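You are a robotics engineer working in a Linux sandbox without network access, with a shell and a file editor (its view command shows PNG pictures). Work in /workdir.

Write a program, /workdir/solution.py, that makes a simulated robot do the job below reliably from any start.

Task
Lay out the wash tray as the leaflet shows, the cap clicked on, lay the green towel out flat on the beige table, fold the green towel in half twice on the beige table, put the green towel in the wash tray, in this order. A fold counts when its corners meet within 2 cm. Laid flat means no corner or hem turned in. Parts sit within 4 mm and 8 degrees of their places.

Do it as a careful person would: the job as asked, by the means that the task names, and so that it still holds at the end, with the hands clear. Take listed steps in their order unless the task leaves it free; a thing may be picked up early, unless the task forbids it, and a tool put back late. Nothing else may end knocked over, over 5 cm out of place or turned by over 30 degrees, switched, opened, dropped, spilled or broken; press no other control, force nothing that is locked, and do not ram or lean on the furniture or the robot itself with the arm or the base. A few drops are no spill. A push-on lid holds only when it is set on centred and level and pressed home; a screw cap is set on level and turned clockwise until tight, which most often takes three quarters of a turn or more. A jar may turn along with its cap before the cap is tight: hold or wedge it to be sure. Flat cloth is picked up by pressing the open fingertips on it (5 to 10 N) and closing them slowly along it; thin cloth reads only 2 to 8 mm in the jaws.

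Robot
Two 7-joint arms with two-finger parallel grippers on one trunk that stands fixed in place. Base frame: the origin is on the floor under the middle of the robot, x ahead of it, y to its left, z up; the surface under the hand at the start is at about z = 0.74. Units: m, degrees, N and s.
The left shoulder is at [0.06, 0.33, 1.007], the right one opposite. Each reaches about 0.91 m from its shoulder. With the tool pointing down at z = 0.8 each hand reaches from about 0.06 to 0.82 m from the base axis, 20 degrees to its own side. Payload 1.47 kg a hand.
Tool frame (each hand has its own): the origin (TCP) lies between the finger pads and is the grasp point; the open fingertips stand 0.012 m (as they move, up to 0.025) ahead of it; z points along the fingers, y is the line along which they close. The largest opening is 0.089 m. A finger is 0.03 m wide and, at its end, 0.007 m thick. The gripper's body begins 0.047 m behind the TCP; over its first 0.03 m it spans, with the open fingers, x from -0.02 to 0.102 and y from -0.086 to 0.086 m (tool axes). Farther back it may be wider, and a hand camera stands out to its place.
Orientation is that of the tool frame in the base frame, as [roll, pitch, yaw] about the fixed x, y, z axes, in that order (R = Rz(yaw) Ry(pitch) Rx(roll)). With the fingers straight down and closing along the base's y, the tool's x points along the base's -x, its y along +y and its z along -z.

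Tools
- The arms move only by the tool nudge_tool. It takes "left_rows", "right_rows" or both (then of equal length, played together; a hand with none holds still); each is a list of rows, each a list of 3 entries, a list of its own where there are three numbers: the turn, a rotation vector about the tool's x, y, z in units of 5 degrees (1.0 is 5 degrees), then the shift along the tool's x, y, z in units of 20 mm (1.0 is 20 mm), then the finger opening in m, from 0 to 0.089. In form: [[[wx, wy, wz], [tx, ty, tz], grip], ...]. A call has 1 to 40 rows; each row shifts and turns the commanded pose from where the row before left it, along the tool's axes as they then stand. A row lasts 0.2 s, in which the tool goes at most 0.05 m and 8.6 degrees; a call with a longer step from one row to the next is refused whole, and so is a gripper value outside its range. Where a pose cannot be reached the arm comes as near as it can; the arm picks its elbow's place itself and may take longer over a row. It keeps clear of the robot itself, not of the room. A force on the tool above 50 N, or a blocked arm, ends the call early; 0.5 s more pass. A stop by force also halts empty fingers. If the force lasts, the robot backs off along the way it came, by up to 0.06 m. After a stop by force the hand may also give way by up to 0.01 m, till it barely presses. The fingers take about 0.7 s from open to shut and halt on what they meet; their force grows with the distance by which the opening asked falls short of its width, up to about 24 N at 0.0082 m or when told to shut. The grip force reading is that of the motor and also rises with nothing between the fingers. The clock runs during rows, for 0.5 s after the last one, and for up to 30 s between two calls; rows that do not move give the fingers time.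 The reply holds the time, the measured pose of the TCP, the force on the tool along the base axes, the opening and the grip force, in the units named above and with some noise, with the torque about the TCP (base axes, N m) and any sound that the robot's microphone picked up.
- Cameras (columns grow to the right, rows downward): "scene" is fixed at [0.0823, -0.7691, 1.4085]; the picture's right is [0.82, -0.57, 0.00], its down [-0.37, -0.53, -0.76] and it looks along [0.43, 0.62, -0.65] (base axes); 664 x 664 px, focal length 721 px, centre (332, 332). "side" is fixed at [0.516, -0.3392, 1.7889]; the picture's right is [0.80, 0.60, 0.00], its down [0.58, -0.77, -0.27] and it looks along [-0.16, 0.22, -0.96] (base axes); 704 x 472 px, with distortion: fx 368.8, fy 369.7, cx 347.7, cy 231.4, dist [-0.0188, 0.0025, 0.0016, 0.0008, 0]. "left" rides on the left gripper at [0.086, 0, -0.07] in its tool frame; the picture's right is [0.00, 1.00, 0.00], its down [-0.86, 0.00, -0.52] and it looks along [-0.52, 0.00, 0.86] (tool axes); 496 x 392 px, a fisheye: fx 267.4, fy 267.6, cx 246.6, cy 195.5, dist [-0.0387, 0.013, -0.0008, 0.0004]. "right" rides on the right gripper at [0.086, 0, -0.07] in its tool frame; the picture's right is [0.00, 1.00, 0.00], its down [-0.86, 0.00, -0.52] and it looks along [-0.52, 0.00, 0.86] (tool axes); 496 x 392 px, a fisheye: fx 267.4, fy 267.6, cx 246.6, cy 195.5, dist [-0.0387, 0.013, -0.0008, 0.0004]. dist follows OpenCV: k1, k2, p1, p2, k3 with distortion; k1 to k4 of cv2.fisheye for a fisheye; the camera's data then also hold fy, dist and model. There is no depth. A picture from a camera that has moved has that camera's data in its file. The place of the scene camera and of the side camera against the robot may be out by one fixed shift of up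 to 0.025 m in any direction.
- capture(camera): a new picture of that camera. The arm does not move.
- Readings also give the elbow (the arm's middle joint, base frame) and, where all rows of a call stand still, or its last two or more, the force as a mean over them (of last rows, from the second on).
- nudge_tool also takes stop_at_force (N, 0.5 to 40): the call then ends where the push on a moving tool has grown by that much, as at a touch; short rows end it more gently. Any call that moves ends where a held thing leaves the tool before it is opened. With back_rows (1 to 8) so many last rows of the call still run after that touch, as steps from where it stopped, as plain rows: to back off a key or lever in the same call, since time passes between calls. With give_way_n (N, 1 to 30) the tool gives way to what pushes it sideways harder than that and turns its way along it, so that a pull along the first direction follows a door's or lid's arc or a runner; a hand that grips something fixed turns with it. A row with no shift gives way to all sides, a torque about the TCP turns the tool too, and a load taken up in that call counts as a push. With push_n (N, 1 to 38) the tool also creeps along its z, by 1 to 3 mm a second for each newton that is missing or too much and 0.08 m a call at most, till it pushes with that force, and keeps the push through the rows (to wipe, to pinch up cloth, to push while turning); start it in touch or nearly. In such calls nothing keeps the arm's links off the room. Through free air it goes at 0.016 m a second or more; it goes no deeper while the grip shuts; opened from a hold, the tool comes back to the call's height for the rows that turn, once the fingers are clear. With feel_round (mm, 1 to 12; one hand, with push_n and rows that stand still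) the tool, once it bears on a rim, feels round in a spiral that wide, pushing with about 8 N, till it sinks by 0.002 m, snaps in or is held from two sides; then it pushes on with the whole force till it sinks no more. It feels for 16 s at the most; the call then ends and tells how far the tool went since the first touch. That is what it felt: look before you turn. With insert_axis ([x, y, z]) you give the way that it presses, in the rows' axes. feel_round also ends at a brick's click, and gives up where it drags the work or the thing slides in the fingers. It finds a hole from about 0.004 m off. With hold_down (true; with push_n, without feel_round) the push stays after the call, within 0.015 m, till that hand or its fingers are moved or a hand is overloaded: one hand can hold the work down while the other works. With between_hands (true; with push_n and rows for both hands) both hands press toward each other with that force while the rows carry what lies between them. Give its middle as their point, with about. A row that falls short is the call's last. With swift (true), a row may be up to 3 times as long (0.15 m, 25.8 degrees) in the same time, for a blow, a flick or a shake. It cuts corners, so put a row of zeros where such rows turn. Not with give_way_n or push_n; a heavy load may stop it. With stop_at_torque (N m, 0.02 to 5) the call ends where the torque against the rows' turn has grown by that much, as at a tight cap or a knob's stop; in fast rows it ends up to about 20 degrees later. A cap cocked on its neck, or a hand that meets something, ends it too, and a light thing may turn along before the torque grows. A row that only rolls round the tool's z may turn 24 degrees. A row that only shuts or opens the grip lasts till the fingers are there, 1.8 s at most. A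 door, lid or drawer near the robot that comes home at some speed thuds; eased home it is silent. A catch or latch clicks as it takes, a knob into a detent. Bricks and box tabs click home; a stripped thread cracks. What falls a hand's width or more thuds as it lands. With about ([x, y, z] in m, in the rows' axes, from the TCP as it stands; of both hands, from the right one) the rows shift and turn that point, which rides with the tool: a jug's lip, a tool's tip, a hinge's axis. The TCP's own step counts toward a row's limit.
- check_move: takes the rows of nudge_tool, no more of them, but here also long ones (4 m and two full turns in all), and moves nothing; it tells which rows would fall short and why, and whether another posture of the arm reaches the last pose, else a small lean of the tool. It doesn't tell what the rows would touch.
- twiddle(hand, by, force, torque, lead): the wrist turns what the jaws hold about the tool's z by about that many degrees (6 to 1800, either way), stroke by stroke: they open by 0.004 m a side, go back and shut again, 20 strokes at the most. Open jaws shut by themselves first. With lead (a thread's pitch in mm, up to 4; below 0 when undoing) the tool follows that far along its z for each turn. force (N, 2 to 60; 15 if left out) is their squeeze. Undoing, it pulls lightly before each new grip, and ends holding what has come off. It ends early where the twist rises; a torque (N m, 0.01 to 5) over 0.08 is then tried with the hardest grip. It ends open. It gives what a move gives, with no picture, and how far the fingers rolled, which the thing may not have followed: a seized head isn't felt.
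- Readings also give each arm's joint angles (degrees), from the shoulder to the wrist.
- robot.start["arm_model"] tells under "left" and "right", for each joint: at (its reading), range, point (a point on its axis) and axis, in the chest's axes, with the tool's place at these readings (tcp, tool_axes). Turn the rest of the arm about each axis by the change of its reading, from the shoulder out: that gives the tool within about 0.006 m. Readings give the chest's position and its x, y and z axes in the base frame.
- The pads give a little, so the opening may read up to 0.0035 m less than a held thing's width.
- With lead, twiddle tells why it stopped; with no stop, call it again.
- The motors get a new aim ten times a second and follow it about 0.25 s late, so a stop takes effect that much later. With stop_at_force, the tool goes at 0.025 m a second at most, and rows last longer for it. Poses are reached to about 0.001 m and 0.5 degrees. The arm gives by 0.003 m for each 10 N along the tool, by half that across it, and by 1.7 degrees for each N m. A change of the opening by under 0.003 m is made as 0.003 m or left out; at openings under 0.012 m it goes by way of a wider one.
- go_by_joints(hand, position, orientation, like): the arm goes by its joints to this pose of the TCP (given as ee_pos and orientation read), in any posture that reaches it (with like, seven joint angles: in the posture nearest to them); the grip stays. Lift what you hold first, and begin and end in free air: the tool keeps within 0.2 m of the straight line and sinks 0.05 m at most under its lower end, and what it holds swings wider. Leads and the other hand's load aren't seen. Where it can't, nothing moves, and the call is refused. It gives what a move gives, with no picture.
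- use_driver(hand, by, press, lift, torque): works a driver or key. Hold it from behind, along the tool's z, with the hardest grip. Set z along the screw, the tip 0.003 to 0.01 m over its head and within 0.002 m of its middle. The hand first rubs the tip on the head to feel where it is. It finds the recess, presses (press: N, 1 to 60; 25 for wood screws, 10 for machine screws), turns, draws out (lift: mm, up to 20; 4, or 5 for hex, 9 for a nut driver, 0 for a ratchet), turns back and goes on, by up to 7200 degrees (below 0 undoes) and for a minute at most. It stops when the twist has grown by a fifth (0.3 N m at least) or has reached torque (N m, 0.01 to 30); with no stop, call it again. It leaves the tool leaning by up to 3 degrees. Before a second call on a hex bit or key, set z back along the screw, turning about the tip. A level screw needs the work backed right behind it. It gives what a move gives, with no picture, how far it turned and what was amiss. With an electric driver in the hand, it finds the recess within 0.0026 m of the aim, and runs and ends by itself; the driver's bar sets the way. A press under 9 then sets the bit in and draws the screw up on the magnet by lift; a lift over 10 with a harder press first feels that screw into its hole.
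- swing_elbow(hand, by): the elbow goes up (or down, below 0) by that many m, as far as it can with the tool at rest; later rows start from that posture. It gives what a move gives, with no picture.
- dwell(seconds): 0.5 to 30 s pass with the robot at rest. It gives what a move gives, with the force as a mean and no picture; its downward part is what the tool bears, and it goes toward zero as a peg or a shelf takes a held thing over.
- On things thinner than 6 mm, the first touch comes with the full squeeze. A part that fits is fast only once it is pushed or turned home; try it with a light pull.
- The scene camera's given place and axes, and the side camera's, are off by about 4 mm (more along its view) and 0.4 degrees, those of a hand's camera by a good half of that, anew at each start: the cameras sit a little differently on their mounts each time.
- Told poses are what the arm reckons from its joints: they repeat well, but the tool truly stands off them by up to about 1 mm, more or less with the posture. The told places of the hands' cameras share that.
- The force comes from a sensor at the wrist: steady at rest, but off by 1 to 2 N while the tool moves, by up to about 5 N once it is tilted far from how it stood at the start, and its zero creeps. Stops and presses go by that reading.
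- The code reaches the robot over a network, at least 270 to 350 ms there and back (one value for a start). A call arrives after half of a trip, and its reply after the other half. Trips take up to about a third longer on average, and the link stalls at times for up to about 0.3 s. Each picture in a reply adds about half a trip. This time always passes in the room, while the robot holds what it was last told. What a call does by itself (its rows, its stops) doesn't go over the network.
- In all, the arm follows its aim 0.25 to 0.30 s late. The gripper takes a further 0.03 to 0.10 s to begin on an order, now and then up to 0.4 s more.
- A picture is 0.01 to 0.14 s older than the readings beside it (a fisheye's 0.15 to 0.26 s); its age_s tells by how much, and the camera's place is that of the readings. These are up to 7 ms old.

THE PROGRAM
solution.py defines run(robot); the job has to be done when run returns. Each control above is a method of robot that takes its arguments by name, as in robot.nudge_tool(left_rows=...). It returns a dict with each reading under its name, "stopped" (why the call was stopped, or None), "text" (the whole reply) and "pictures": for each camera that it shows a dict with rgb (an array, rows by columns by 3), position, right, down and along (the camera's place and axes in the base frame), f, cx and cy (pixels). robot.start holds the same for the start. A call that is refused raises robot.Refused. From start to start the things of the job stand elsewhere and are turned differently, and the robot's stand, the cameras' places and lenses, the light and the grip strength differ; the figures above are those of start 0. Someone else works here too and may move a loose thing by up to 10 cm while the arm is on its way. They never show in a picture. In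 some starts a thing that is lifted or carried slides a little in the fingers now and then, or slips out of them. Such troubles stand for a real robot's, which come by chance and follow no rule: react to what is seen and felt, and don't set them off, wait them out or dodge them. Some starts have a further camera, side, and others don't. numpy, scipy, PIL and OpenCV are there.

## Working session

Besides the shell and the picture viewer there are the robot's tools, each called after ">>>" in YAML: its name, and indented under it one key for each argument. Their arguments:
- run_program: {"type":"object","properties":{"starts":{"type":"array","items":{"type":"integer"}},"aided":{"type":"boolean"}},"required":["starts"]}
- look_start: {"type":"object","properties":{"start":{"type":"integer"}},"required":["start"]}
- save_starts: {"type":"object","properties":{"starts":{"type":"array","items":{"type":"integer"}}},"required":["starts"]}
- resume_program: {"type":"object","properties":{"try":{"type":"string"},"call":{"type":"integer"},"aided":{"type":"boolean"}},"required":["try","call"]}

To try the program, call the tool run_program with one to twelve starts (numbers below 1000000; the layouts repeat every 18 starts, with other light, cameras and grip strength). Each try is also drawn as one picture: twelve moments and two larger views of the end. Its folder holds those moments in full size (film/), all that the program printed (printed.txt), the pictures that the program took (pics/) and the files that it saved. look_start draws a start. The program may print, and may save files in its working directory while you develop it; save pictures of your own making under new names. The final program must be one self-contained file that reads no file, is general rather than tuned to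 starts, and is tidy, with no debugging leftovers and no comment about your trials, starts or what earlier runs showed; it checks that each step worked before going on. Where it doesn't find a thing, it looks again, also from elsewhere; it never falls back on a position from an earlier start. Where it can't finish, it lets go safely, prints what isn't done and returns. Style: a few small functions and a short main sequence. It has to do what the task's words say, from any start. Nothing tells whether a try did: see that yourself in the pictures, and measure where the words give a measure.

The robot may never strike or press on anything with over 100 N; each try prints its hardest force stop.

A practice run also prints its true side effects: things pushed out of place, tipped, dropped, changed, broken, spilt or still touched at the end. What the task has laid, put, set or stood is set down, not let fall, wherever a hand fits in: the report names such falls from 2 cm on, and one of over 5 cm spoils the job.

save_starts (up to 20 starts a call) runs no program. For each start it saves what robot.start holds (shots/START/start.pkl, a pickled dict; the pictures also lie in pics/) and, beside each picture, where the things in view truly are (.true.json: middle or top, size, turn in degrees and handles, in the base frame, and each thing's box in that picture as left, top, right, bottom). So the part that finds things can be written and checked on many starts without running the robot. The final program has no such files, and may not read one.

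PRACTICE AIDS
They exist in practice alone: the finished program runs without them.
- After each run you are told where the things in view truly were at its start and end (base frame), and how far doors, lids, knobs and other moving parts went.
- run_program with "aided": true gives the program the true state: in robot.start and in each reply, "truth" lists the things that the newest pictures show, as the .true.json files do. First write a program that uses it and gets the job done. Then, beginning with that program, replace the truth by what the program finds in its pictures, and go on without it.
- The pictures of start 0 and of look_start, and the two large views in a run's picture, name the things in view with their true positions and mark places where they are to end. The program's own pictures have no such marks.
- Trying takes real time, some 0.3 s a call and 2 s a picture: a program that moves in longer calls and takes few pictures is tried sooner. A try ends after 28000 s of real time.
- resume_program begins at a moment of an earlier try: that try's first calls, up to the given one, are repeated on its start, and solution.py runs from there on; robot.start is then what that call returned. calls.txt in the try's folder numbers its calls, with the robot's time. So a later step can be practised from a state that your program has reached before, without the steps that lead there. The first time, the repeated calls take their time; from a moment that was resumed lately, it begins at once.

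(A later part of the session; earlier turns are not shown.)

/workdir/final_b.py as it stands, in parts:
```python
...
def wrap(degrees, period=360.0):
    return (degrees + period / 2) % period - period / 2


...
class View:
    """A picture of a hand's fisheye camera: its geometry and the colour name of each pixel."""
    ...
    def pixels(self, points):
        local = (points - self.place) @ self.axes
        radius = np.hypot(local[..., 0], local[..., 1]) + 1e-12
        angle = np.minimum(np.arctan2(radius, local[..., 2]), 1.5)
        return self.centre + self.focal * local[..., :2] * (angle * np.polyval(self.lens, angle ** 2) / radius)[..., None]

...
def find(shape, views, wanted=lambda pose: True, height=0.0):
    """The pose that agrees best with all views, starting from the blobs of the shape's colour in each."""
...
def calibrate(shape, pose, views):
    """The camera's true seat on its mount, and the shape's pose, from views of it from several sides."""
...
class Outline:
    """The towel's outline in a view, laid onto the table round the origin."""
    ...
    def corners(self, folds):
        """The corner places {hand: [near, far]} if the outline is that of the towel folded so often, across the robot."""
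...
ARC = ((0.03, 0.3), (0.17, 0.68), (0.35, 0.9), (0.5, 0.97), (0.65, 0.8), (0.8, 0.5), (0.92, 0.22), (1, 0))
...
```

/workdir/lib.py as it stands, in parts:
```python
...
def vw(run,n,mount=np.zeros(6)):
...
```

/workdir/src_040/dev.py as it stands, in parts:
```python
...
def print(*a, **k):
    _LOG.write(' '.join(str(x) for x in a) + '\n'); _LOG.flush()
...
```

View /workdir/runs/041_start145/film.png

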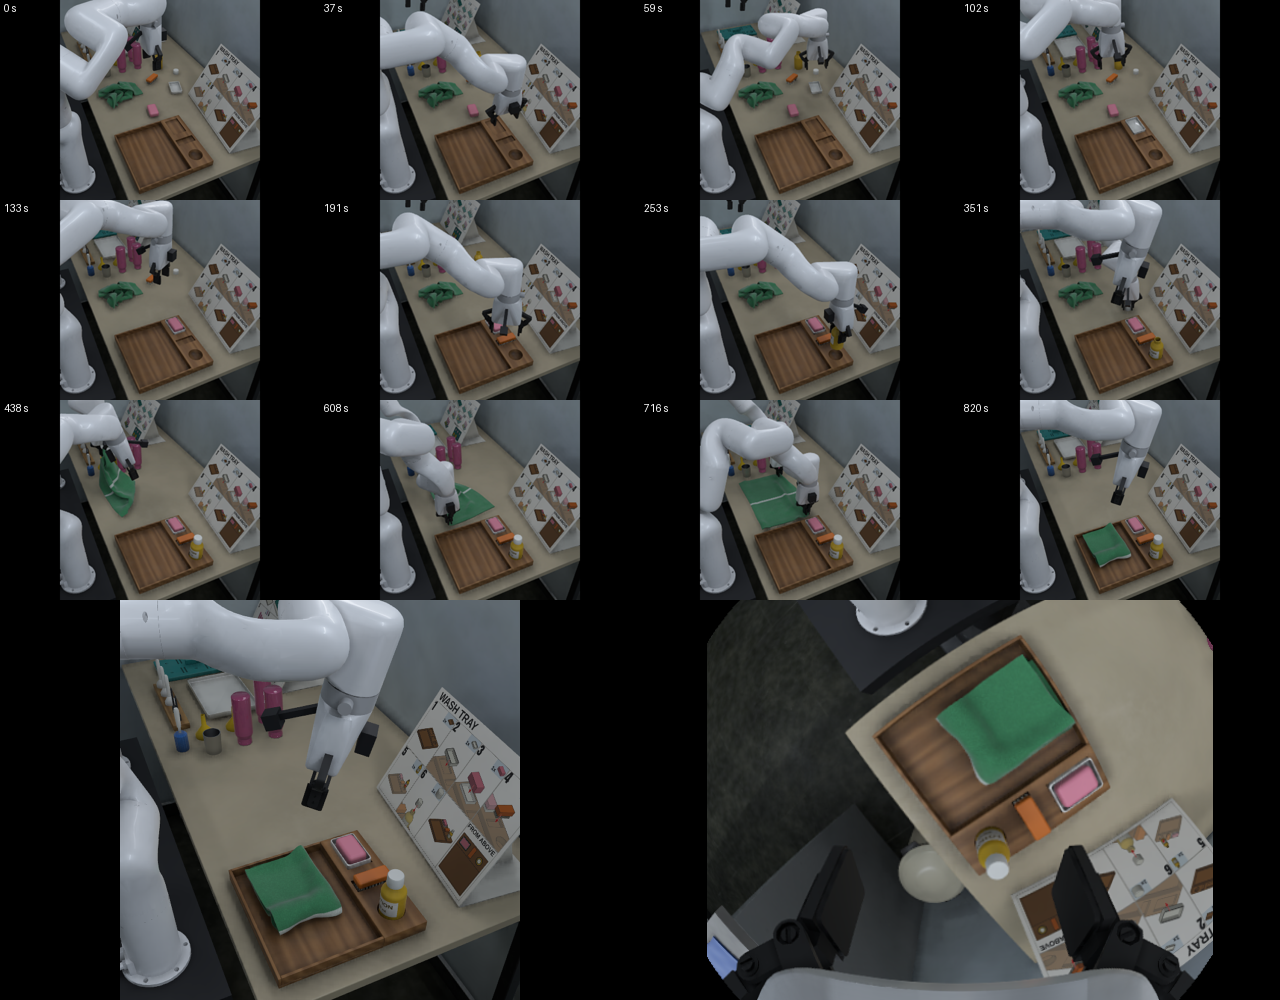

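View /workdir/v/b.png

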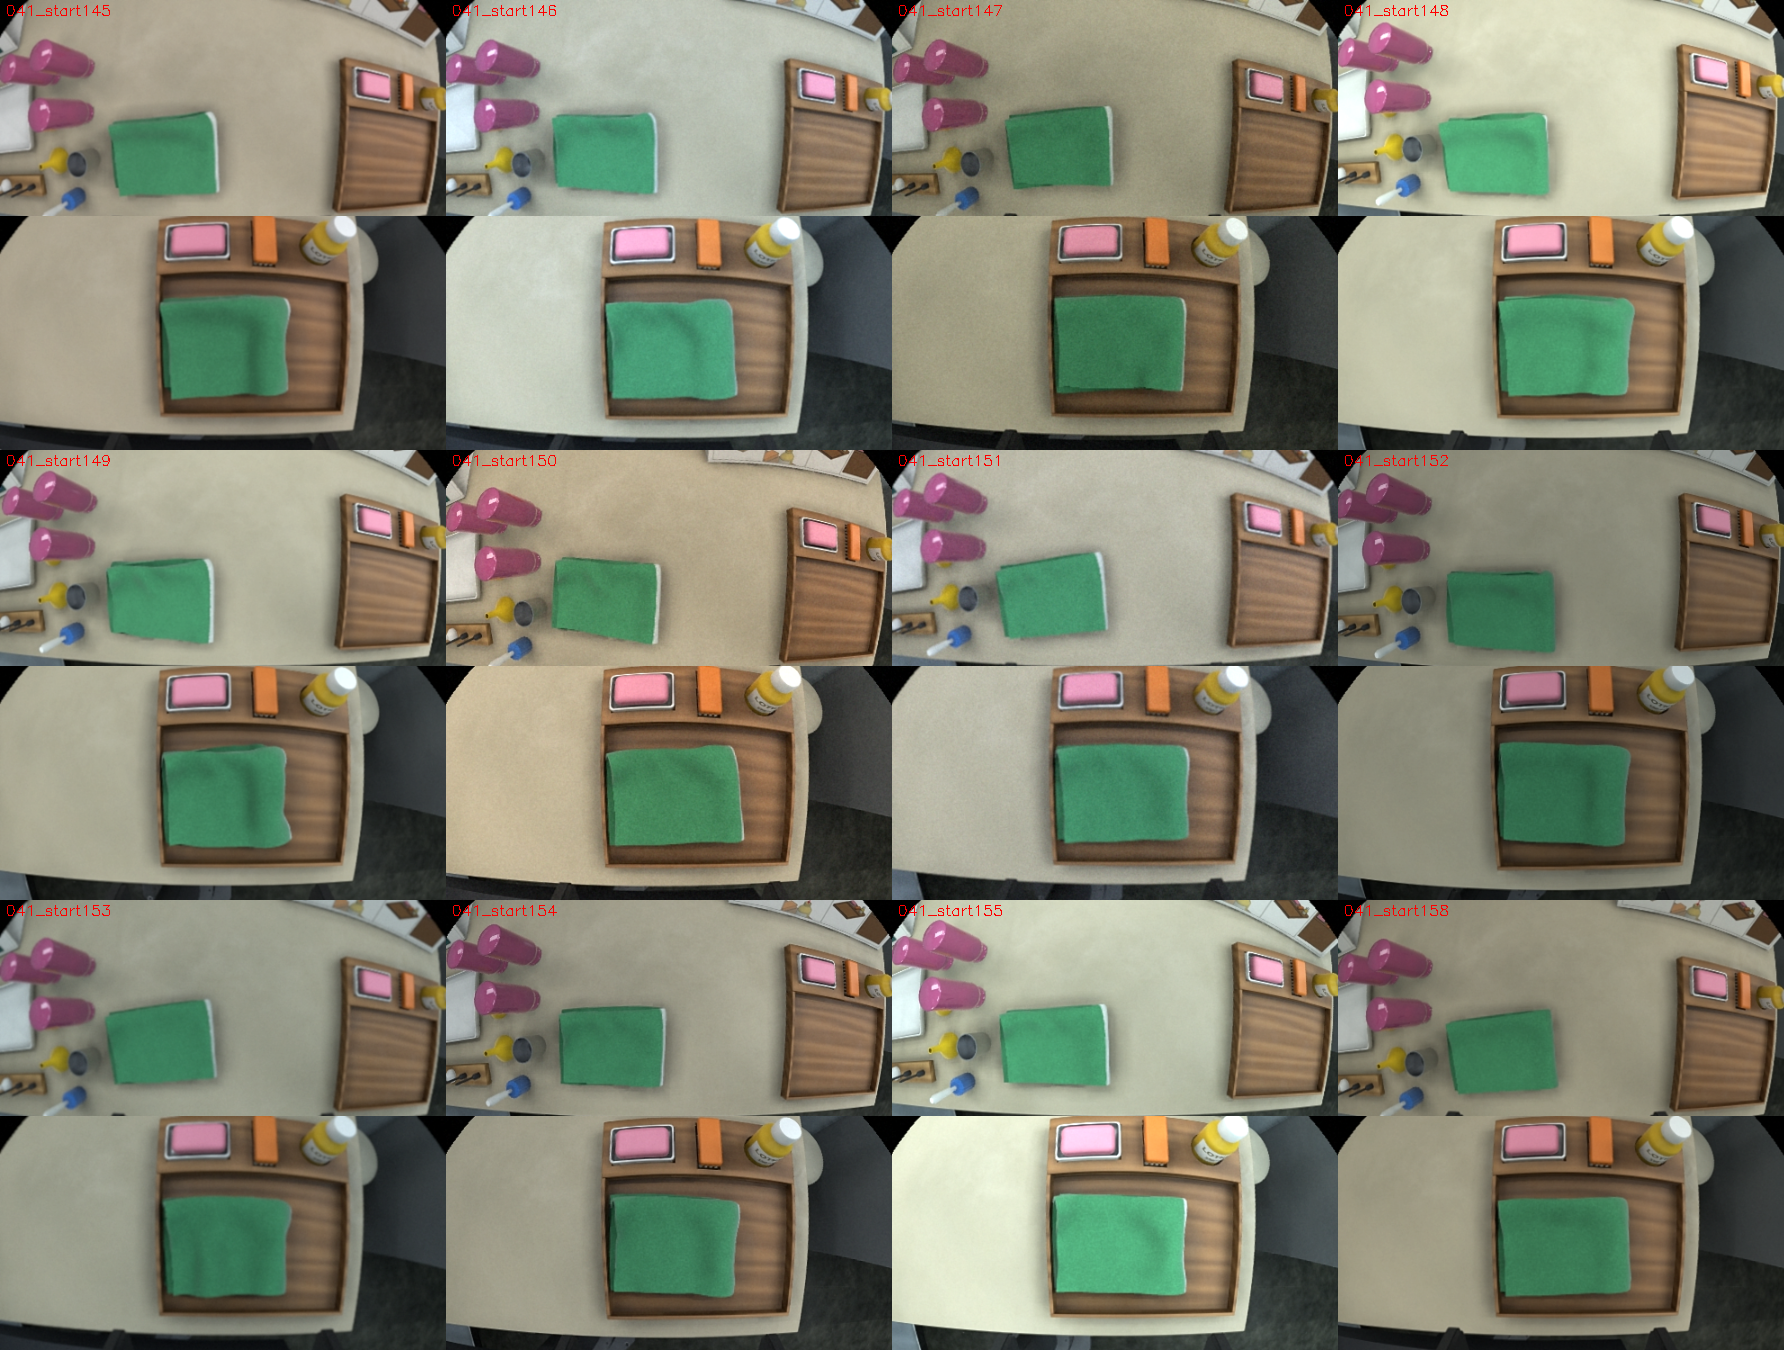

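```bash
cd /workdir; cat > t46.py <<'E'
import pickle,glob,json,sys,numpy as np,cv2
from multiprocessing import Pool
import final_b as S
np.set_printoptions(precision=0,suppress=True,linewidth=200)
def pic(f):
    d=json.load(open(f[:-4]+'.json')); d['rgb']=cv2.imread(f)[...,::-1].copy(); return d
def num(f): return int(f.split('/')[-1].split('_')[0])
def load(r):
    allf=sorted(glob.glob(f'{r}/pics/*_right.png')+glob.glob(f'{r}/pics/*_left.png'),key=num)
    R=[f for f in allf if 'right' in f]; Lf=[f for f in allf if 'left' in f]
    beige={'right':S.View(pic(R[0])).beige,'left':S.View(pic(Lf[0])).beige}
    own=[S.View(pic(f),beige=beige['right']) for f in R[1:7]]
    pose,_=S.find(S.TRAY,own[:3]+[S.View(pic(f),beige=beige['left']) for f in Lf[1:4]]); pose[3]=S.wrap(pose[3],90)
    mount,tray=S.calibrate(S.TRAY,pose,own)
    V=lambda f:S.View(pic(f),mount if 'right' in f else np.zeros(6),beige['right' if 'right' in f else 'left'])
    return [V(f) for f in allf[-6:]],tray
def one(r):
    try:
        vs,tray=load(r); pickle.dump((vs,tray),open(f'/tmp/{r[5:]}.pkl','wb'))
        o=[S.Outline(v,tray[:2]) for v in vs[:5]]
        C0,C1,C2=o[0].corners(0),o[3].corners(1),o[4].corners(2); out=r[5:]
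        for h,oo in (('left',o[1]),('right',o[2])):
            sh=[t.place-C0[h][0] for t in oo.tips]; d=min((s for s in sh if np.linalg.norm(s)<.03),key=np.linalg.norm,default=np.zeros(2))
            out+=f' | {h[0]} len {np.linalg.norm(C0[h][1]-C0[h][0])*1000:.0f} drift {d*1000} end-lower {(C1[h][0]-C0[h][0]-d)*1000} w {np.linalg.norm(C1[h][1]-C1[h][0])*1000:.0f}'
        out+=f' | f2 {(C2["left"][0]-C1["left"][0])*1000} {(C2["left"][1]-C1["left"][1])*1000}'
        return out
    except Exception as e: return f'{r} {e!r}'
if __name__=='__main__':
    for res in Pool(6).map(one,sorted(glob.glob('runs/04[01]_*'))): print(res)
E
python3 t46.py
```

```text
runs/040_start119 TypeError("'NoneType' object is not subscriptable")
040_start120 | l len 268 drift [4. 1.] end-lower [-8.  3.] w 139 | r len 270 drift [-2. -2.] end-lower [-3.  2.] w 141 | f2 [-6. 11.] [-1.  7.]
040_start121 | l len 282 drift [16. -1.] end-lower [-8.  1.] w 136 | r len 270 drift [-0. -4.] end-lower [-2.  5.] w 137 | f2 [-2. 21.] [-1. 18.]
040_start123 | l len 275 drift [8. 5.] end-lower [-9.  1.] w 139 | r len 281 drift [ 1. -1.] end-lower [7. 1.] w 125 | f2 [-1. 15.] [-8.  8.]
040_start124 | l len 277 drift [17.  6.] end-lower [-9.  1.] w 135 | r len 269 drift [2. 4.] end-lower [-0.  0.] w 132 | f2 [-6. 14.] [ 2. 15.]
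040_start125 | l len 277 drift [13.  7.] end-lower [-23.  -4.] w 143 | r len 272 drift [-7. -1.] end-lower [ 4. -2.] w 136 | f2 [-6. -0.] [-13.   9.]
040_start126 | l len 275 drift [5. 3.] end-lower [-6. -2.] w 138 | r len 268 drift [ 0. -2.] end-lower [1. 3.] w 123 | f2 [-6. 11.] [-3.  9.]
040_start128 | l len 272 drift [ 1. -2.] end-lower [-6.  0.] w 138 | r len 276 drift [-0. -0.] end-lower [0. 1.] w 140 | f2 [-8. 10.] [-9.  6.]
040_start130 | l len 274 drift [-2. -1.] end-lower [-1.  5.] w 142 | r len 263 drift [-7.  1.] end-lower [4. 1.] w 134 | f2 [ 3. 16.] [-1.  2.]
runs/040_start131 TypeError("'NoneType' object is not subscriptable")
040_start135 | l len 274 drift [18.  1.] end-lower [-19.  -2.] w 141 | r len 278 drift [-3. -0.] end-lower [8. 2.] w 129 | f2 [-11.   7.] [-15.  10.]
040_start136 | l len 275 drift [ 7. -4.] end-lower [-8.  6.] w 141 | r len 276 drift [ 2. -1.] end-lower [-2. -1.] w 139 | f2 [ 9. 18.] [-3. 20.]
041_start145 | l len 276 drift [ 7. -2.] end-lower [-2.  2.] w 134 | r len 266 drift [-3.  1.] end-lower [-1.  3.] w 133 | f2 [-12.   3.] [-0. 12.]
041_start146 | l len 273 drift [ 8. -2.] end-lower [-4.  3.] w 139 | r len 279 drift [-1.  4.] end-lower [-0.  0.] w 141 | f2 [-9.  5.] [-3.  4.]
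041_start147 | l len 272 drift [12. -0.] end-lower [-16.  -4.] w 141 | r len 277 drift [5. 0.] end-lower [-2.  4.] w 125 | f2 [-12.   3.] [-13.   4.]
041_start148 | l len 264 drift [ 5. -1.] end-lower [-24.   2.] w 146 | r len 278 drift [-1. -2.] end-lower [6. 3.] w 133 | f2 [-3.  9.] [-11.  21.]
041_start149 | l len 274 drift [10. -0.] end-lower [-6.  2.] w 139 | r len 279 drift [-5.  5.] end-lower [ 8. -2.] w 135 | f2 [1. 4.] [-4. -7.]
041_start150 | l len 276 drift [14.  4.] end-lower [-5.  6.] w 140 | r len 279 drift [-0.  9.] end-lower [-11.   9.] w 142 | f2 [ 2. 12.] [0. 2.]
041_start151 | l len 276 drift [10.  3.] end-lower [-17.  -1.] w 144 | r len 277 drift [-1.  1.] end-lower [-0. -4.] w 139 | f2 [0. 8.] [-14.   9.]
041_start152 | l len 278 drift [ 8. -3.] end-lower [-4.  3.] w 141 | r len 274 drift [-3. -0.] end-lower [3. 2.] w 141 | f2 [-5. 19.] [-8.  2.]
041_start153 | l len 273 drift [16.  8.] end-lower [-20.  -2.] w 146 | r len 277 drift [-1.  0.] end-lower [-0. -2.] w 138 | f2 [1. 5.] [-5.  9.]
041_start154 | l len 274 drift [13.  5.] end-lower [-11. -11.] w 142 | r len 271 drift [-2. -1.] end-lower [-2.  8.] w 125 | f2 [-7. 14.] [-2.  4.]
041_start155 | l len 269 drift [ 5. -4.] end-lower [-7. -1.] w 139 | r len 277 drift [ 8. -2.] end-lower [-2.  2.] w 135 | f2 [-4. 15.] [-3. 14.]
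041_start158 | l len 280 drift [7. 2.] end-lower [-2.  2.] w 135 | r len 276 drift [ 4. -1.] end-lower [-0.  1.] w 142 | f2 [-6.  4.] [4. 7.]
```

```bash
cd /workdir; cat > t47.py <<'E'
import re,glob,ast,numpy as np
np.set_printoptions(precision=0,suppress=True,linewidth=200)
for d in sorted(glob.glob('runs/0*')):
    if d[5:8]<'034': continue
    try: L=open(d+'/log.txt').read().split('\n')
    except: continue
    I=[i for i,l in enumerate(L) if l.startswith("fold {'right'") and 'None' not in l]
    if not I: continue
    i=I[-1]; S=[]; order=None; pre=None
    for l in L[:i]:
        m=re.match(r'RESULT see real \d+ (\[\[.*?\]\])',l)
        if m: pre=np.array(ast.literal_eval(m[1]))
    if pre is None: continue
    left=np.argsort(-pre[:,1]); ln,lf=sorted(left[:2],key=lambda k:pre[k,0]); rn,rf=sorted(left[2:],key=lambda k:pre[k,0])
    out=d[5:]; tags={}
    for l in L[i:]:
        m=re.match(r'\s*(RESULT see real \d+|TOP|PINCHED|ARC) (\[\[.*?\]\])',l)
        if m: tags.setdefault(m[1][:3],[]).append(np.array(ast.literal_eval(m[2]))[:,:2])
    T=[np.array(ast.literal_eval(m[1]))[:,:2]*1000 for l in L[i:] for m in [re.search(r'TRUE towel (\[\[.*?\]\])',l)] if m]
    R=tags.get('RES',[])
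    if len(R)<2: continue
    P=R[0]; top=tags['TOP'][0]
    out+=f' L: lowdrift {top[ln]-pre[ln]} later {P[ln]-top[ln]} err {P[lf]-P[ln]} R: later {P[rn]-top[rn]} err {P[rf]-P[rn]}'
    P=R[1]; out+=f' | f2 {(P[[lf,rf,rn]]-P[ln]).tolist()}'
    P=T[-1]; out+=f' | end {(P[[lf,rf,rn]]-P[ln]).round().astype(int).tolist()}'
    print(out)
E
python3 t47.py
```

```text
034_start100 L: lowdrift [9 4] later [-5 -1] err [-7 -7] R: later [-1  0] err [4 5] | f2 [[-8, -5], [-5, 8], [-10, -9]] | end [[-6, -3], [0, 5], [-5, -10]]
034_start101 L: lowdrift [12  7] later [-5 -1] err [-13  -5] R: later [-1  0] err [ 1 13] | f2 [[-14, -4], [-12, 3], [-16, -14]] | end [[-14, -3], [-9, 1], [-14, -14]]
034_start102 L: lowdrift [-3 -2] later [-3  0] err [1 3] R: later [-1  0] err [1 6] | f2 [[1, 3], [7, 11], [5, -6]] | end [[1, 2], [9, 8], [7, -7]]
034_start103 L: lowdrift [10  4] later [-4  0] err [-3  1] R: later [0 0] err [-3 10] | f2 [[-3, 1], [-2, 15], [-1, 1]] | end [[-3, 0], [0, 13], [0, -1]]
034_start104 L: lowdrift [3 2] later [-1  0] err [ 3 -6] R: later [-1  0] err [3 5] | f2 [[1, -5], [2, 12], [-3, -5]] | end [[4, 1], [4, 19], [-4, 5]]
034_start105 L: lowdrift [6 3] later [ 0 -1] err [ -3 -11] R: later [0 0] err [-8  8] | f2 [[-7, -11], [-11, 0], [-7, -14]] | end [[-6, -8], [-8, -1], [-6, -13]]
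034_start106 L: lowdrift [3 0] later [-1 -1] err [ 3 -3] R: later [0 0] err [0 8] | f2 [[1, -2], [4, 4], [1, -5]] | end [[2, -2], [7, 2], [3, -10]]
034_start107 L: lowdrift [7 3] later [-11  -2] err [-4  2] R: later [0 2] err [ 3 10] | f2 [[-5, 3], [-4, 12], [-6, -5]] | end [[-6, 2], [0, 8], [-3, -9]]
034_start96 L: lowdrift [12  7] later [-3  2] err [5 1] R: later [2 1] err [-6 12] | f2 [[5, 3], [5, 16], [9, 1]] | end [[-2, -21], [1, -17], [3, -31]]
034_start97 L: lowdrift [5 5] later [-8 -2] err [-4 -3] R: later [ 0 -1] err [ 4 10] | f2 [[-4, -3], [3, 5], [-7, -10]] | end [[-4, 1], [5, 7], [-4, -8]]
034_start98 L: lowdrift [2 1] later [0 0] err [14 -6] R: later [0 0] err [ 1 13] | f2 [[10, -3], [8, 14], [4, 3]] | end [[11, -3], [7, 13], [-1, 0]]
034_start99 L: lowdrift [6 4] later [-2  0] err [-10  -5] R: later [ 1 -1] err [-9 20] | f2 [[-12, -4], [-13, -4], [-5, -7]] | end [[-11, -2], [-10, -4], [-6, -15]]
038_start108 L: lowdrift [8 4] later [-4  0] err [-14  -5] R: later [ 0 -1] err [-4 14] | f2 [[-15, -5], [-8, -1], [-1, -22]] | end [[-15, 0], [-8, 3], [-5, -15]]
038_start109 L: lowdrift [9 4] later [-3 -1] err [-3 -6] R: later [-2  0] err [2 7] | f2 [[-6, -6], [-5, 3], [-9, -12]] | end [[-7, -7], [-6, -3], [-13, -15]]
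038_start110 L: lowdrift [5 3] later [-2  0] err [1 0] R: later [-1  0] err [-1  6] | f2 [[-2, 1], [-1, 10], [-1, -7]] | end [[-2, 0], [0, 3], [-1, -10]]
038_start111 L: lowdrift [3 0] later [-2  0] err [7 3] R: later [0 0] err [-4  9] | f2 [[7, 4], [13, 12], [14, -4]] | end [[7, 4], [14, 6], [13, -2]]
038_start112 L: lowdrift [3 0] later [-2 -2] err [ 9 -1] R: later [-1  0] err [2 8] | f2 [[1, 0], [9, 20], [2, 6]] | end [[1, 0], [10, 8], [3, 4]]
038_start113 L: lowdrift [4 1] later [-6 -2] err [-28  -3] R: later [1 0] err [ 4 10] | f2 [[-29, -1], [-20, 7], [-23, -7]] | end [[-29, -1], [-20, 1], [-24, -9]]
038_start114 L: lowdrift [1 0] later [-2 -2] err [ 6 -3] R: later [0 0] err [ 7 12] | f2 [[3, -4], [11, 8], [3, -2]] | end [[5, -2], [13, 1], [-1, -4]]
038_start115 L: lowdrift [9 5] later [-1 -1] err [ 0 -4] R: later [0 0] err [-3  7] | f2 [[0, -5], [6, 1], [5, -11]] | end [[2, -1], [9, 1], [6, -7]]
038_start116 L: lowdrift [14  9] later [-1 -1] err [-12  -9] R: later [-1  1] err [-3 13] | f2 [[-12, -9], [-7, -2], [-5, -13]] | end [[-11, -1], [-3, 0], [-5, -7]]
038_start118 L: lowdrift [8 4] later [-2 -1] err [ 61 -10] R: later [ 0 -1] err [-11  23] | f2 [[60, -4], [-9, -3], [-3, -13]] | end [[44, -11], [-23, -14], [-18, -30]]
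038_start122 L: lowdrift [5 2] later [-1 -1] err [ 3 -3] R: later [-1  0] err [3 3] | f2 [[2, -2], [7, 22], [0, 4]] | end [[2, -3], [10, 16], [2, 8]]
```

```bash
cd /workdir; for r in 038_start113 038_start108 034_start101 034_start98 038_start112 034_start103; do echo == $r; awk '/^fold \{.right/{buf=""} {buf=buf"\n"$0} END{print buf}' runs/$r/log.txt | grep -E "^fold|pinch|PINCHED|TOP|ARC|WIPE|RESULT|drift" | head -13 | cut -c1-200; done
cat > t48.py <<'E'
import pickle,sys,numpy as np,cv2
import final_b as S
def ortho(v,x0,x1,y0,y1,h,res):
    xs=np.arange(x1,x0,-res); ys=np.arange(y1,y0,-res)
    P=np.stack([*np.meshgrid(xs,ys,indexing='ij'),np.full((len(xs),len(ys)),S.TABLE+h)],-1)
    px=v.pixels(P).astype(np.float32)
    return cv2.remap(np.ascontiguousarray(v.rgb[:,:,::-1]),px[...,0],px[...,1],cv2.INTER_CUBIC)
rows=[]
for r in sys.argv[1:]:
    vs,t=pickle.load(open(f'/tmp/{r}.pkl','rb')); row=[]
    C=S.Outline(vs[0],t[:2]).corners(0)
    for k in (0,1,3,4):
        im=ortho(vs[k],t[0]-.17,t[0]+.19,t[1]+.28,t[1]+.64,.004,.001); im=cv2.convertScaleAbs(im,alpha=1.4)
        for c in C['left']: cv2.circle(im,(int((t[1]+.64-c[1])*1000),int((t[0]+.19-c[0])*1000)),2,(0,0,255),-1)
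        cv2.putText(im,r,(3,12),0,.45,(0,0,255),1); row.append(im[:360,:360])
    row.append(cv2.convertScaleAbs(vs[1].rgb[:360,68:428,::-1],alpha=1.4))
    rows.append(np.hstack(row))
cv2.imwrite('v/a.png',np.vstack(rows))
E
python3 t48.py 041_start148 041_start153 041_start149 041_start150
```

```text
== 038_start113
fold {'right': (0, np.float64(-93.69287252621723)), 'left': (12.5, np.float64(86.30712747378277))}
  #333 775.9 (3.5) nudge {'stop_at_force': 5} r [0.6056, -0.0314, 0.7654] F[0.3, 0.6, 1.9] g51.2/1 q[27, 45, 1, 85, 0, 51, -58] STOP
pinch weak 0.006 10.6
pinch right 0.051 0.0048 27.8 0.027900000000000036
  #340 795.1 (7.7) nudge {'stop_at_force': 5} l [0.6197, 0.3109, 0.7658] F[0.2, 0.3, 0.7] g51.6/0 q[3, 34, 0, 102, -7, 45, -84] STOP
pinch left 0.051 0.0064 22.4 0.03290000000000004
   PINCHED [[-144, 193, 8], [87, 187, 7], [109, 576, 9], [-120, 587, 9]] top 25 {'l': [106, 551, 33], 'r': [89, 209, 28]}
drift left [-0.1259  0.5915] [array([ 0.0054, -0.0035])]
drift right [-0.148  0.19 ] [array([0.002 , 0.0033])]
   TOP [[-143, 194, 8], [-8, 193, 105], [7, 582, 98], [-120, 587, 9]] top 121 {'l': [3, 561, 124], 'r': [-8, 216, 127]}
   ARC [[-142, 194, 8], [-102, 203, 23], [-80, 586, 21], [-122, 587, 10]] top 39 {'l': [-85, 564, 46], 'r': [-101, 225, 44]}
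   WIPE [[-142, 194, 7], [-138, 204, 25], [-140, 580, 40], [-126, 584, 7]] top 40 {'l': [-115, 565, 45], 'r': [-129, 226, 47]}
   WIPE [[-142, 194, 7], [-138, 204, 25], [-154, 582, 3], [-126, 585, 4]] top 25 {'l': [-128, 567, 52], 'r': [-143, 227, 52]}
== 038_start108
fold {'right': (0, np.float64(-90.5865481200815)), 'left': (21.0, np.float64(89.4134518799185))}
  #359 809.6 (4.7) nudge {'stop_at_force': 5} r [0.5574, -0.174, 0.765] F[0.1, 0.4, 2.2] g50.8/1 q[15, 28, 1, 113, 0, 40, -72] STOP
pinch right 0.051 0.0043 25.0 0.027800000000000047
  #364 821.2 (12.9) nudge {'stop_at_force': 5} l [0.5554, 0.1679, 0.7696] F[0.2, -0.3, 1.2] g49.3/0 q[20, 30, 0, 109, -10, 46, -61] STOP
pinch left 0.051 0.0049 25.1 0.030299999999999994
   PINCHED [[-85, 585, 3], [154, 580, 3], [140, 210, 23], [-91, 192, 5]] top 23 {'l': [139, 557, 30], 'r': [140, 214, 28]}
drift left [-0.0972  0.584 ] [array([0.0092, 0.0061])]
drift right [-0.0974  0.1883] [array([-0.0003, -0.0004])]
   TOP [[-86, 584, 3], [46, 577, 84], [43, 213, 121], [-91, 192, 5]] top 121 {'l': [37, 561, 128], 'r': [42, 218, 127]}
   ARC [[-89, 584, 3], [-32, 581, 13], [-54, 216, 38], [-91, 192, 7]] top 38 {'l': [-50, 564, 45], 'r': [-55, 221, 44]}
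   WIPE [[-89, 584, 3], [-33, 574, 22], [-95, 205, 9], [-91, 191, 3]] top 38 {'l': [-78, 565, 45], 'r': [-81, 222, 47]}
   WIPE [[-90, 584, 3], [-43, 571, 36], [-95, 205, 9], [-91, 191, 3]] top 38 {'l': [-92, 565, 53], 'r': [-97, 220, 53]}
   WIPE [[-89, 584, 3], [-63, 569, 48], [-95, 205, 9], [-91, 191, 3]] top 48 {'l': [-112, 565, 60], 'r': [-117, 222, 60]}
== 034_start101
fold {'right': (0, np.float64(-90.86322228692357)), 'left': (7.5, np.float64(89.13677771307643))}
  #326 714.8 (5.0) nudge {'stop_at_force': 5} r [0.6109, -0.1815, 0.7653] F[0.3, 0.3, 1.7] g51.2/1 q[12, 36, 2, 100, 0, 45, -74] STOP
pinch right 0.051 0.004 27.6 0.027900000000000036
  #331 726.4 (9.3) nudge {'stop_at_force': 5} l [0.6242, 0.1702, 0.7669] F[-0.3, 0.0, 2.8] g49.3/0 q[14, 38, 0, 96, 0, 47, -75] STOP
pinch left 0.051 0.0067 13.2 0.02859999999999996
   PINCHED [[-113, 583, 3], [111, 573, 1], [94, 203, 23], [-133, 190, 3]] top 23 {'l': [108, 560, 29], 'r': [94, 209, 28]}
drift left [-0.1264  0.5804] [array([0.0159, 0.0089])]
drift right [-0.1328  0.1851] [array([-0.0066,  0.0017])]
   TOP [[-114, 583, 3], [11, 573, 98], [2, 207, 115], [-134, 190, 3]] top 117 {'l': [8, 560, 126], 'r': [1, 213, 121]}
   ARC [[-118, 581, 3], [-68, 578, 17], [-94, 213, 39], [-135, 191, 3]] top 39 {'l': [-71, 565, 45], 'r': [-94, 219, 45]}
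   WIPE [[-119, 582, 3], [-132, 577, 18], [-134, 203, 9], [-135, 190, 3]] top 20 {'l': [-101, 565, 46], 'r': [-122, 219, 46]}
   WIPE [[-119, 582, 3], [-132, 577, 18], [-134, 203, 9], [-135, 190, 3]] top 20 {'l': [-114, 566, 52], 'r': [-137, 219, 53]}
   WIPE [[-119, 582, 3], [-132, 577, 18], [-134, 203, 9], [-135, 190, 3]] top 20 {'l': [-134, 566, 61], 'r': [-156, 219, 60]}
== 034_start98
fold {'right': (0, np.float64(-95.07757888359072)), 'left': (0, np.float64(84.92242111640928))}
  #350 777.5 (5.0) nudge {'stop_at_force': 5} r [0.5534, -0.1345, 0.7653] F[-0.2, -0.1, 2.0] g51.7/1 q[19, 30, 1, 111, 1, 41, -64] STOP
pinch right 0.051 0.0048 27.9 0.028100000000000014
  #355 788.5 (12.6) nudge {'stop_at_force': 5} l [0.5758, 0.2115, 0.7654] F[-0.4, -0.9, 1.0] g50.8/0 q[10, 29, 2, 111, 0, 41, -81] STOP
pinch left 0.051 0.0044 28.2 0.02870000000000006
   PINCHED [[-118, 592, 3], [111, 566, 6], [86, 186, 6], [-147, 194, 4]] top 24 {'l': [110, 552, 29], 'r': [87, 207, 28]}
drift left [-0.1219  0.5938] [array([ 0.005, -0.004])]
drift right [-0.15    0.1908] [array([-0.0007,  0.0012])]
   TOP [[-118, 592, 3], [13, 576, 104], [-10, 194, 104], [-147, 194, 4]] top 122 {'l': [11, 561, 127], 'r': [-11, 215, 126]}
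   ARC [[-118, 592, 3], [-77, 582, 22], [-106, 204, 22], [-147, 194, 4]] top 41 {'l': [-79, 567, 44], 'r': [-105, 224, 45]}
   WIPE [[-118, 592, 3], [-104, 586, 21], [-146, 207, 10], [-147, 194, 3]] top 21 {'l': [-106, 571, 46], 'r': [-133, 226, 45]}
   WIPE [[-118, 592, 3], [-104, 586, 21], [-146, 207, 10], [-147, 194, 3]] top 21 {'l': [-121, 571, 52], 'r': [-148, 228, 53]}
   WIPE [[-118, 592, 3], [-104, 586, 21], [-146, 207, 10], [-147, 194, 3]] top 21 {'l': [-141, 573, 61], 'r': [-168, 229, 60]}
== 038_start112
fold {'right': (0, np.float64(-89.21920471077182)), 'left': (12.5, np.float64(90.78079528922818))}
  #411 939.8 (3.8) nudge {'stop_at_force': 5} r [0.6282, -0.2296, 0.7651] F[0.6, -0.2, 2.3] g51.1/0 q[8, 37, 1, 98, -1, 47, -80] STOP
pinch weak 0.0061 11.2
pinch right 0.051 0.0047 27.6 0.02839999999999998
  #418 960.4 (8.2) nudge {'stop_at_force': 5} l [0.6092, 0.1213, 0.7664] F[-0.1, 0.9, 1.1] g49.2/0 q[21, 40, 0, 92, -4, 52, -63] STOP
pinch left 0.051 0.0061 12.1 0.02839999999999998
   PINCHED [[-119, 177, 3], [110, 189, 6], [91, 579, 4], [-137, 573, 5]] top 22 {'l': [91, 559, 28], 'r': [111, 209, 29]}
drift left [-0.1464  0.5755] [array([0.0027, 0.0004])]
drift right [-0.1227  0.1775] [array([ 0.0035, -0.0057])]
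   TOP [[-119, 177, 3], [15, 191, 103], [-8, 575, 102], [-140, 572, 5]] top 120 {'l': [-10, 558, 127], 'r': [13, 210, 127]}
   ARC [[-119, 178, 3], [-75, 187, 22], [-102, 573, 18], [-142, 571, 5]] top 38 {'l': [-102, 555, 44], 'r': [-77, 207, 45]}
   WIPE [[-120, 177, 3], [-118, 185, 13], [-133, 569, 27], [-142, 570, 9]] top 27 {'l': [-131, 555, 46], 'r': [-106, 207, 46]}
   WIPE [[-120, 177, 3], [-118, 185, 13], [-133, 569, 27], [-142, 570, 9]] top 27 {'l': [-145, 554, 53], 'r': [-119, 207, 52]}
== 034_start103
fold {'right': (0, np.float64(-93.06633449275613)), 'left': (0, np.float64(86.93366550724387))}
  #280 636.4 (5.0) nudge {'stop_at_force': 5} r [0.5346, -0.1825, 0.7655] F[-0.3, -0.2, 1.8] g51.1/1 q[17, 25, 0, 119, 1, 37, -71] STOP
pinch right 0.051 0.0081 12.4 0.02849999999999997
  #285 652.7 (13.8) nudge {'stop_at_force': 5} l [0.546, 0.159, 0.7654] F[-0.2, -0.3, 2.1] g51.4/1 q[18, 27, 1, 115, 0, 39, -74] STOP
pinch left 0.051 0.0044 28.1 0.02839999999999998
   PINCHED [[-95, 587, 3], [129, 562, 9], [120, 183, 12], [-120, 189, 3]] top 22 {'l': [128, 549, 28], 'r': [116, 208, 29]}
drift left [-0.107   0.5865] [array([0.0099, 0.0065])]
drift right [-0.122   0.1819] [array([-0.0024,  0.0067])]
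   TOP [[-96, 587, 3], [29, 570, 109], [24, 188, 110], [-120, 189, 3]] top 120 {'l': [27, 556, 128], 'r': [19, 212, 127]}
   ARC [[-100, 587, 3], [-58, 581, 26], [-75, 196, 28], [-120, 189, 3]] top 39 {'l': [-60, 567, 45], 'r': [-80, 220, 45]}
   WIPE [[-100, 587, 3], [-103, 588, 8], [-123, 199, 9], [-120, 189, 3]] top 22 {'l': [-87, 569, 47], 'r': [-108, 222, 47]}
   WIPE [[-100, 587, 3], [-103, 588, 8], [-123, 199, 9], [-120, 189, 3]] top 22 {'l': [-102, 570, 52], 'r': [-122, 224, 52]}
   WIPE [[-100, 587, 3], [-103, 588, 8], [-123, 199, 9], [-120, 189, 3]] top 22 {'l': [-122, 571, 60], 'r': [-142, 223, 61]}
```

View /workdir/v/a.png

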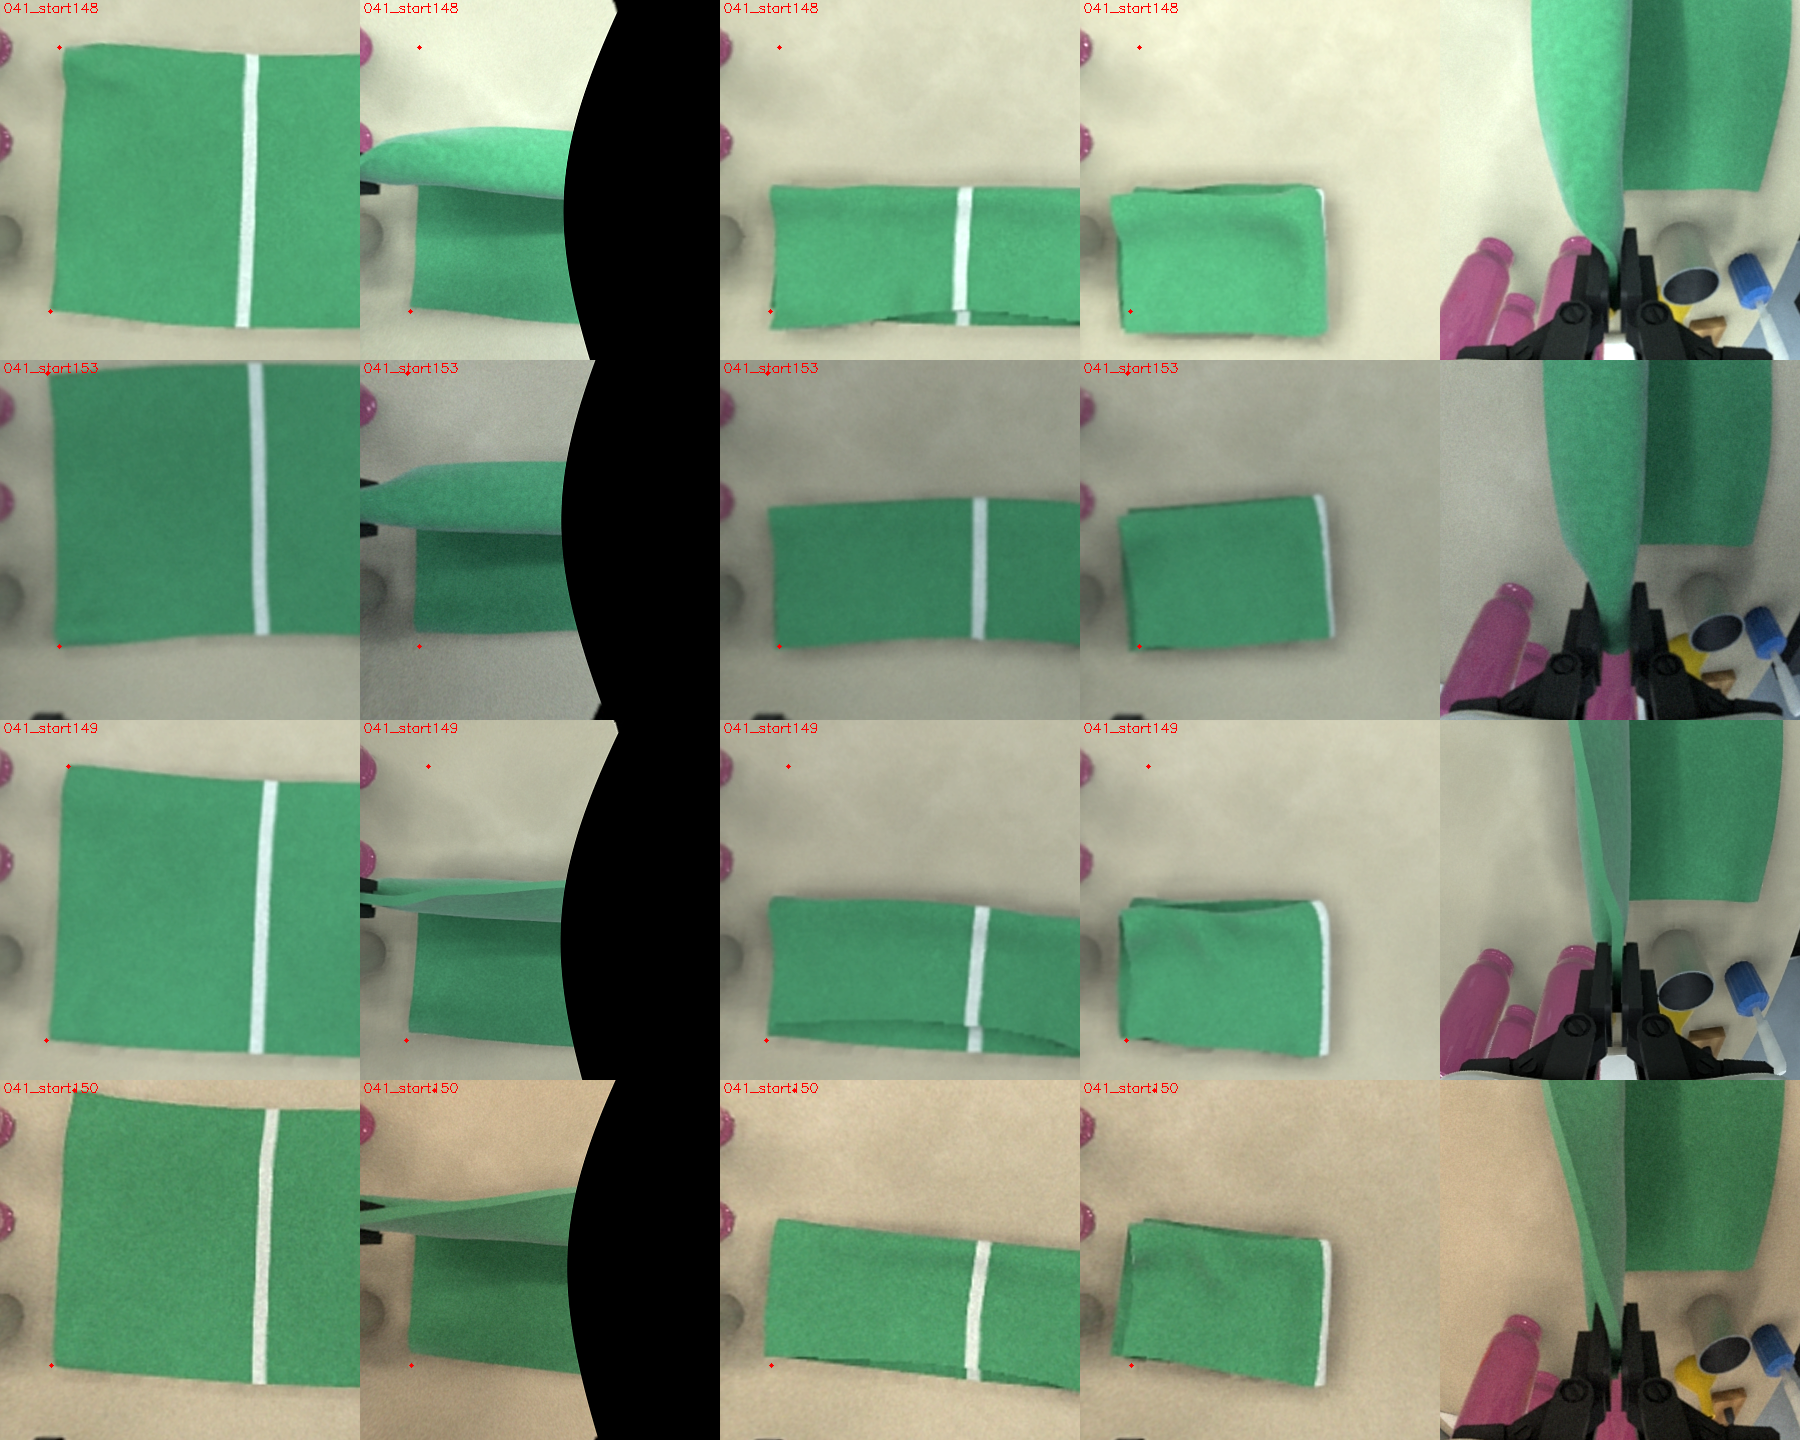

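```bash
cd /workdir; cat > t49.py <<'E'
import pickle
from multiprocessing import Pool
exec(open('lib.py').read())
note=lambda *a:None
def one(run):
    try: L=open(f'runs/{run}/log.txt').read().split('\n')
    except: return []
    tl=[l for l in L if re.match(r'tray \[.*\] \[',l)]
    if not tl: return []
    nums=[np.array(x.split(),float) for x in re.findall(r'\[([^\]]*)\]',tl[0])]; mount=nums[1]/1000; origin=nums[0][:2]
    out=[]; cap=None; flat=None; mode=0
    import ast
    for l in L:
        m=re.match(r'  #(\d+) capture right',l)
        if m: cap=int(m[1])
        if l.startswith("fold {'right'") and 'None' not in l: mode=1; flat=cap; dr=None; hang=None
        if l.startswith('drift left') and mode:
            a=re.findall(r'\[([^\[\]]*)\]',l)
            if len(a)>1: dr=np.array(a[1].split(','),float)
        m=re.match(r"   TOP (\[\[.*?\]\]) top \d+ (\{.*\})",l)
        if m and mode:
            P=np.array(ast.literal_eval(m[1])); H=ast.literal_eval(m[2])
            if 'l' in H: hang=int(H['l'][2]-P[np.argmin(np.linalg.norm(P-H['l'],axis=1))][2])
        m=re.match(r'RESULT see real \d+ (\[\[.*?\]\]) z (\[.*?\])',l)
        if m and mode:
            mode=0
            try:
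                v0,v1=vw(run,flat,mount),vw(run,cap,mount); C0,C1=Outline(v0,origin).corners(0),Outline(v1,origin).corners(1)
                T0,T1=(np.array(v.truth['green towel']['own_corners'])[:,:2] for v in (v0,v1))
                n,f=(np.argmin(np.linalg.norm(T0-c,axis=1)) for c in C0['left'])
                if np.linalg.norm(dr)<.03: out.append((run,np.linalg.norm(np.diff(C0['left'],axis=0))*1000,dr[0]*1000,hang,(C1['left'][0]-C0['left'][0]-dr)[0]*1000,*((T1[f]-T1[n])*1000),(C0['left'][1]-T0[f])[0]*1000))
            except Exception as e: pass
    return out
if __name__=='__main__':
    R=sum(Pool(6).map(one,[d.split('/')[-1] for d in sorted(glob.glob('runs/0*')) if '026'<=d[5:8]<'040']),[])
    print('len drift hang reading errx erry seenerr')
    for r in sorted(R,key=lambda r:r[5]): print(r[0],np.round(r[1:]).astype(int))
    D=np.array([(r[1],r[2],r[5]) for r in R if r[3]<35]+[(273,8,3),(264,5,-20),(274,10,15),(276,14,1),(276,10,-11),(278,8,5),(273,16,-11),(274,13,-7),(269,5,3),(280,7,1)])
    print(len(D),D.mean(0),D.std(0))
    for cols in ([0],[1],[0,1]):
        X=np.c_[D[:,cols]-D[:,cols].mean(0),np.ones(len(D))]; w=np.linalg.lstsq(X,D[:,2],rcond=None)[0]; res=D[:,2]-X@w; print(cols,w,res.std(),np.sort(res).round()[[0,1,2,-3,-2,-1]])
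E
python3 t49.py
```

```text
len drift hang reading errx erry seenerr
038_start113 [273   5  26 -34 -28  -3  -1]
038_start108 [276   9  44 -19 -14  -5  -1]
026_start92 [270  10  41 -24 -13  -6  -1]
034_start101 [275  16  28 -24 -13  -5   2]
026_start90 [269   6  17 -18 -13  -7  -1]
038_start116 [281  21  43 -13 -12  -9   0]
034_start99 [271  10  44 -16 -10  -5  -2]
034_start100 [277  14  15 -18  -7  -7   1]
034_start107 [279   4  18 -13  -4   2   4]
034_start97 [273  10  42 -21  -4  -3  -1]
034_start103 [277  10  19 -11  -3   1  -1]
034_start105 [279  11  24 -16  -3 -11   0]
038_start109 [280   9  25 -12  -3  -6   0]
026_start84 [277   8  25 -11  -1   0   1]
038_start115 [278  16   7  -7   0  -4   0]
026_start94 [268   2  22 -12   1  -5   1]
034_start102 [271  -3  11  -2   1   3   0]
038_start110 [275  -1  21   2   1   0   2]
026_start92 [280  11  19  -1   3  -5   0]
026_start95 [280   7  16  -4   3  -2   2]
034_start104 [276   6  21  -2   3  -6   2]
034_start106 [279   4   8  -2   3  -3   1]
038_start122 [279   7  22  -4   3  -3   1]
034_start96 [277   8  11   4   5   1   1]
026_start85 [276   7  12  -3   6  -8   1]
026_start91 [269   2  20   0   6  -9   0]
038_start114 [272   3  26  -6   6  -3   2]
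038_start111 [278   5   1   0   7   3   3]
026_start93 [277   5  22   0   8  -2   2]
026_start89 [272   4  20   1   8  -2   2]
038_start112 [278   3  25   1   9  -1   2]
026_start87 [273   1  23  -1  11   0   2]
026_start94 [276   0  23   2  11  -5   3]
034_start98 [275   5  23  -2  14  -6   0]
39 [275.1934   6.9974   0.3333] [3.7672 4.5472 8.8414]
[0] [0.6031 0.3333] 8.544546450504903 [-27. -14. -13.  12.  14.  15.]
[1] [-0.6418  0.3333] 8.345850905534077 [-29. -22. -14.   7.  12.  17.]
[0, 1] [ 0.9572 -0.9002  0.3333] 7.617860308422185 [-27. -11. -11.   9.  12.  19.]
```

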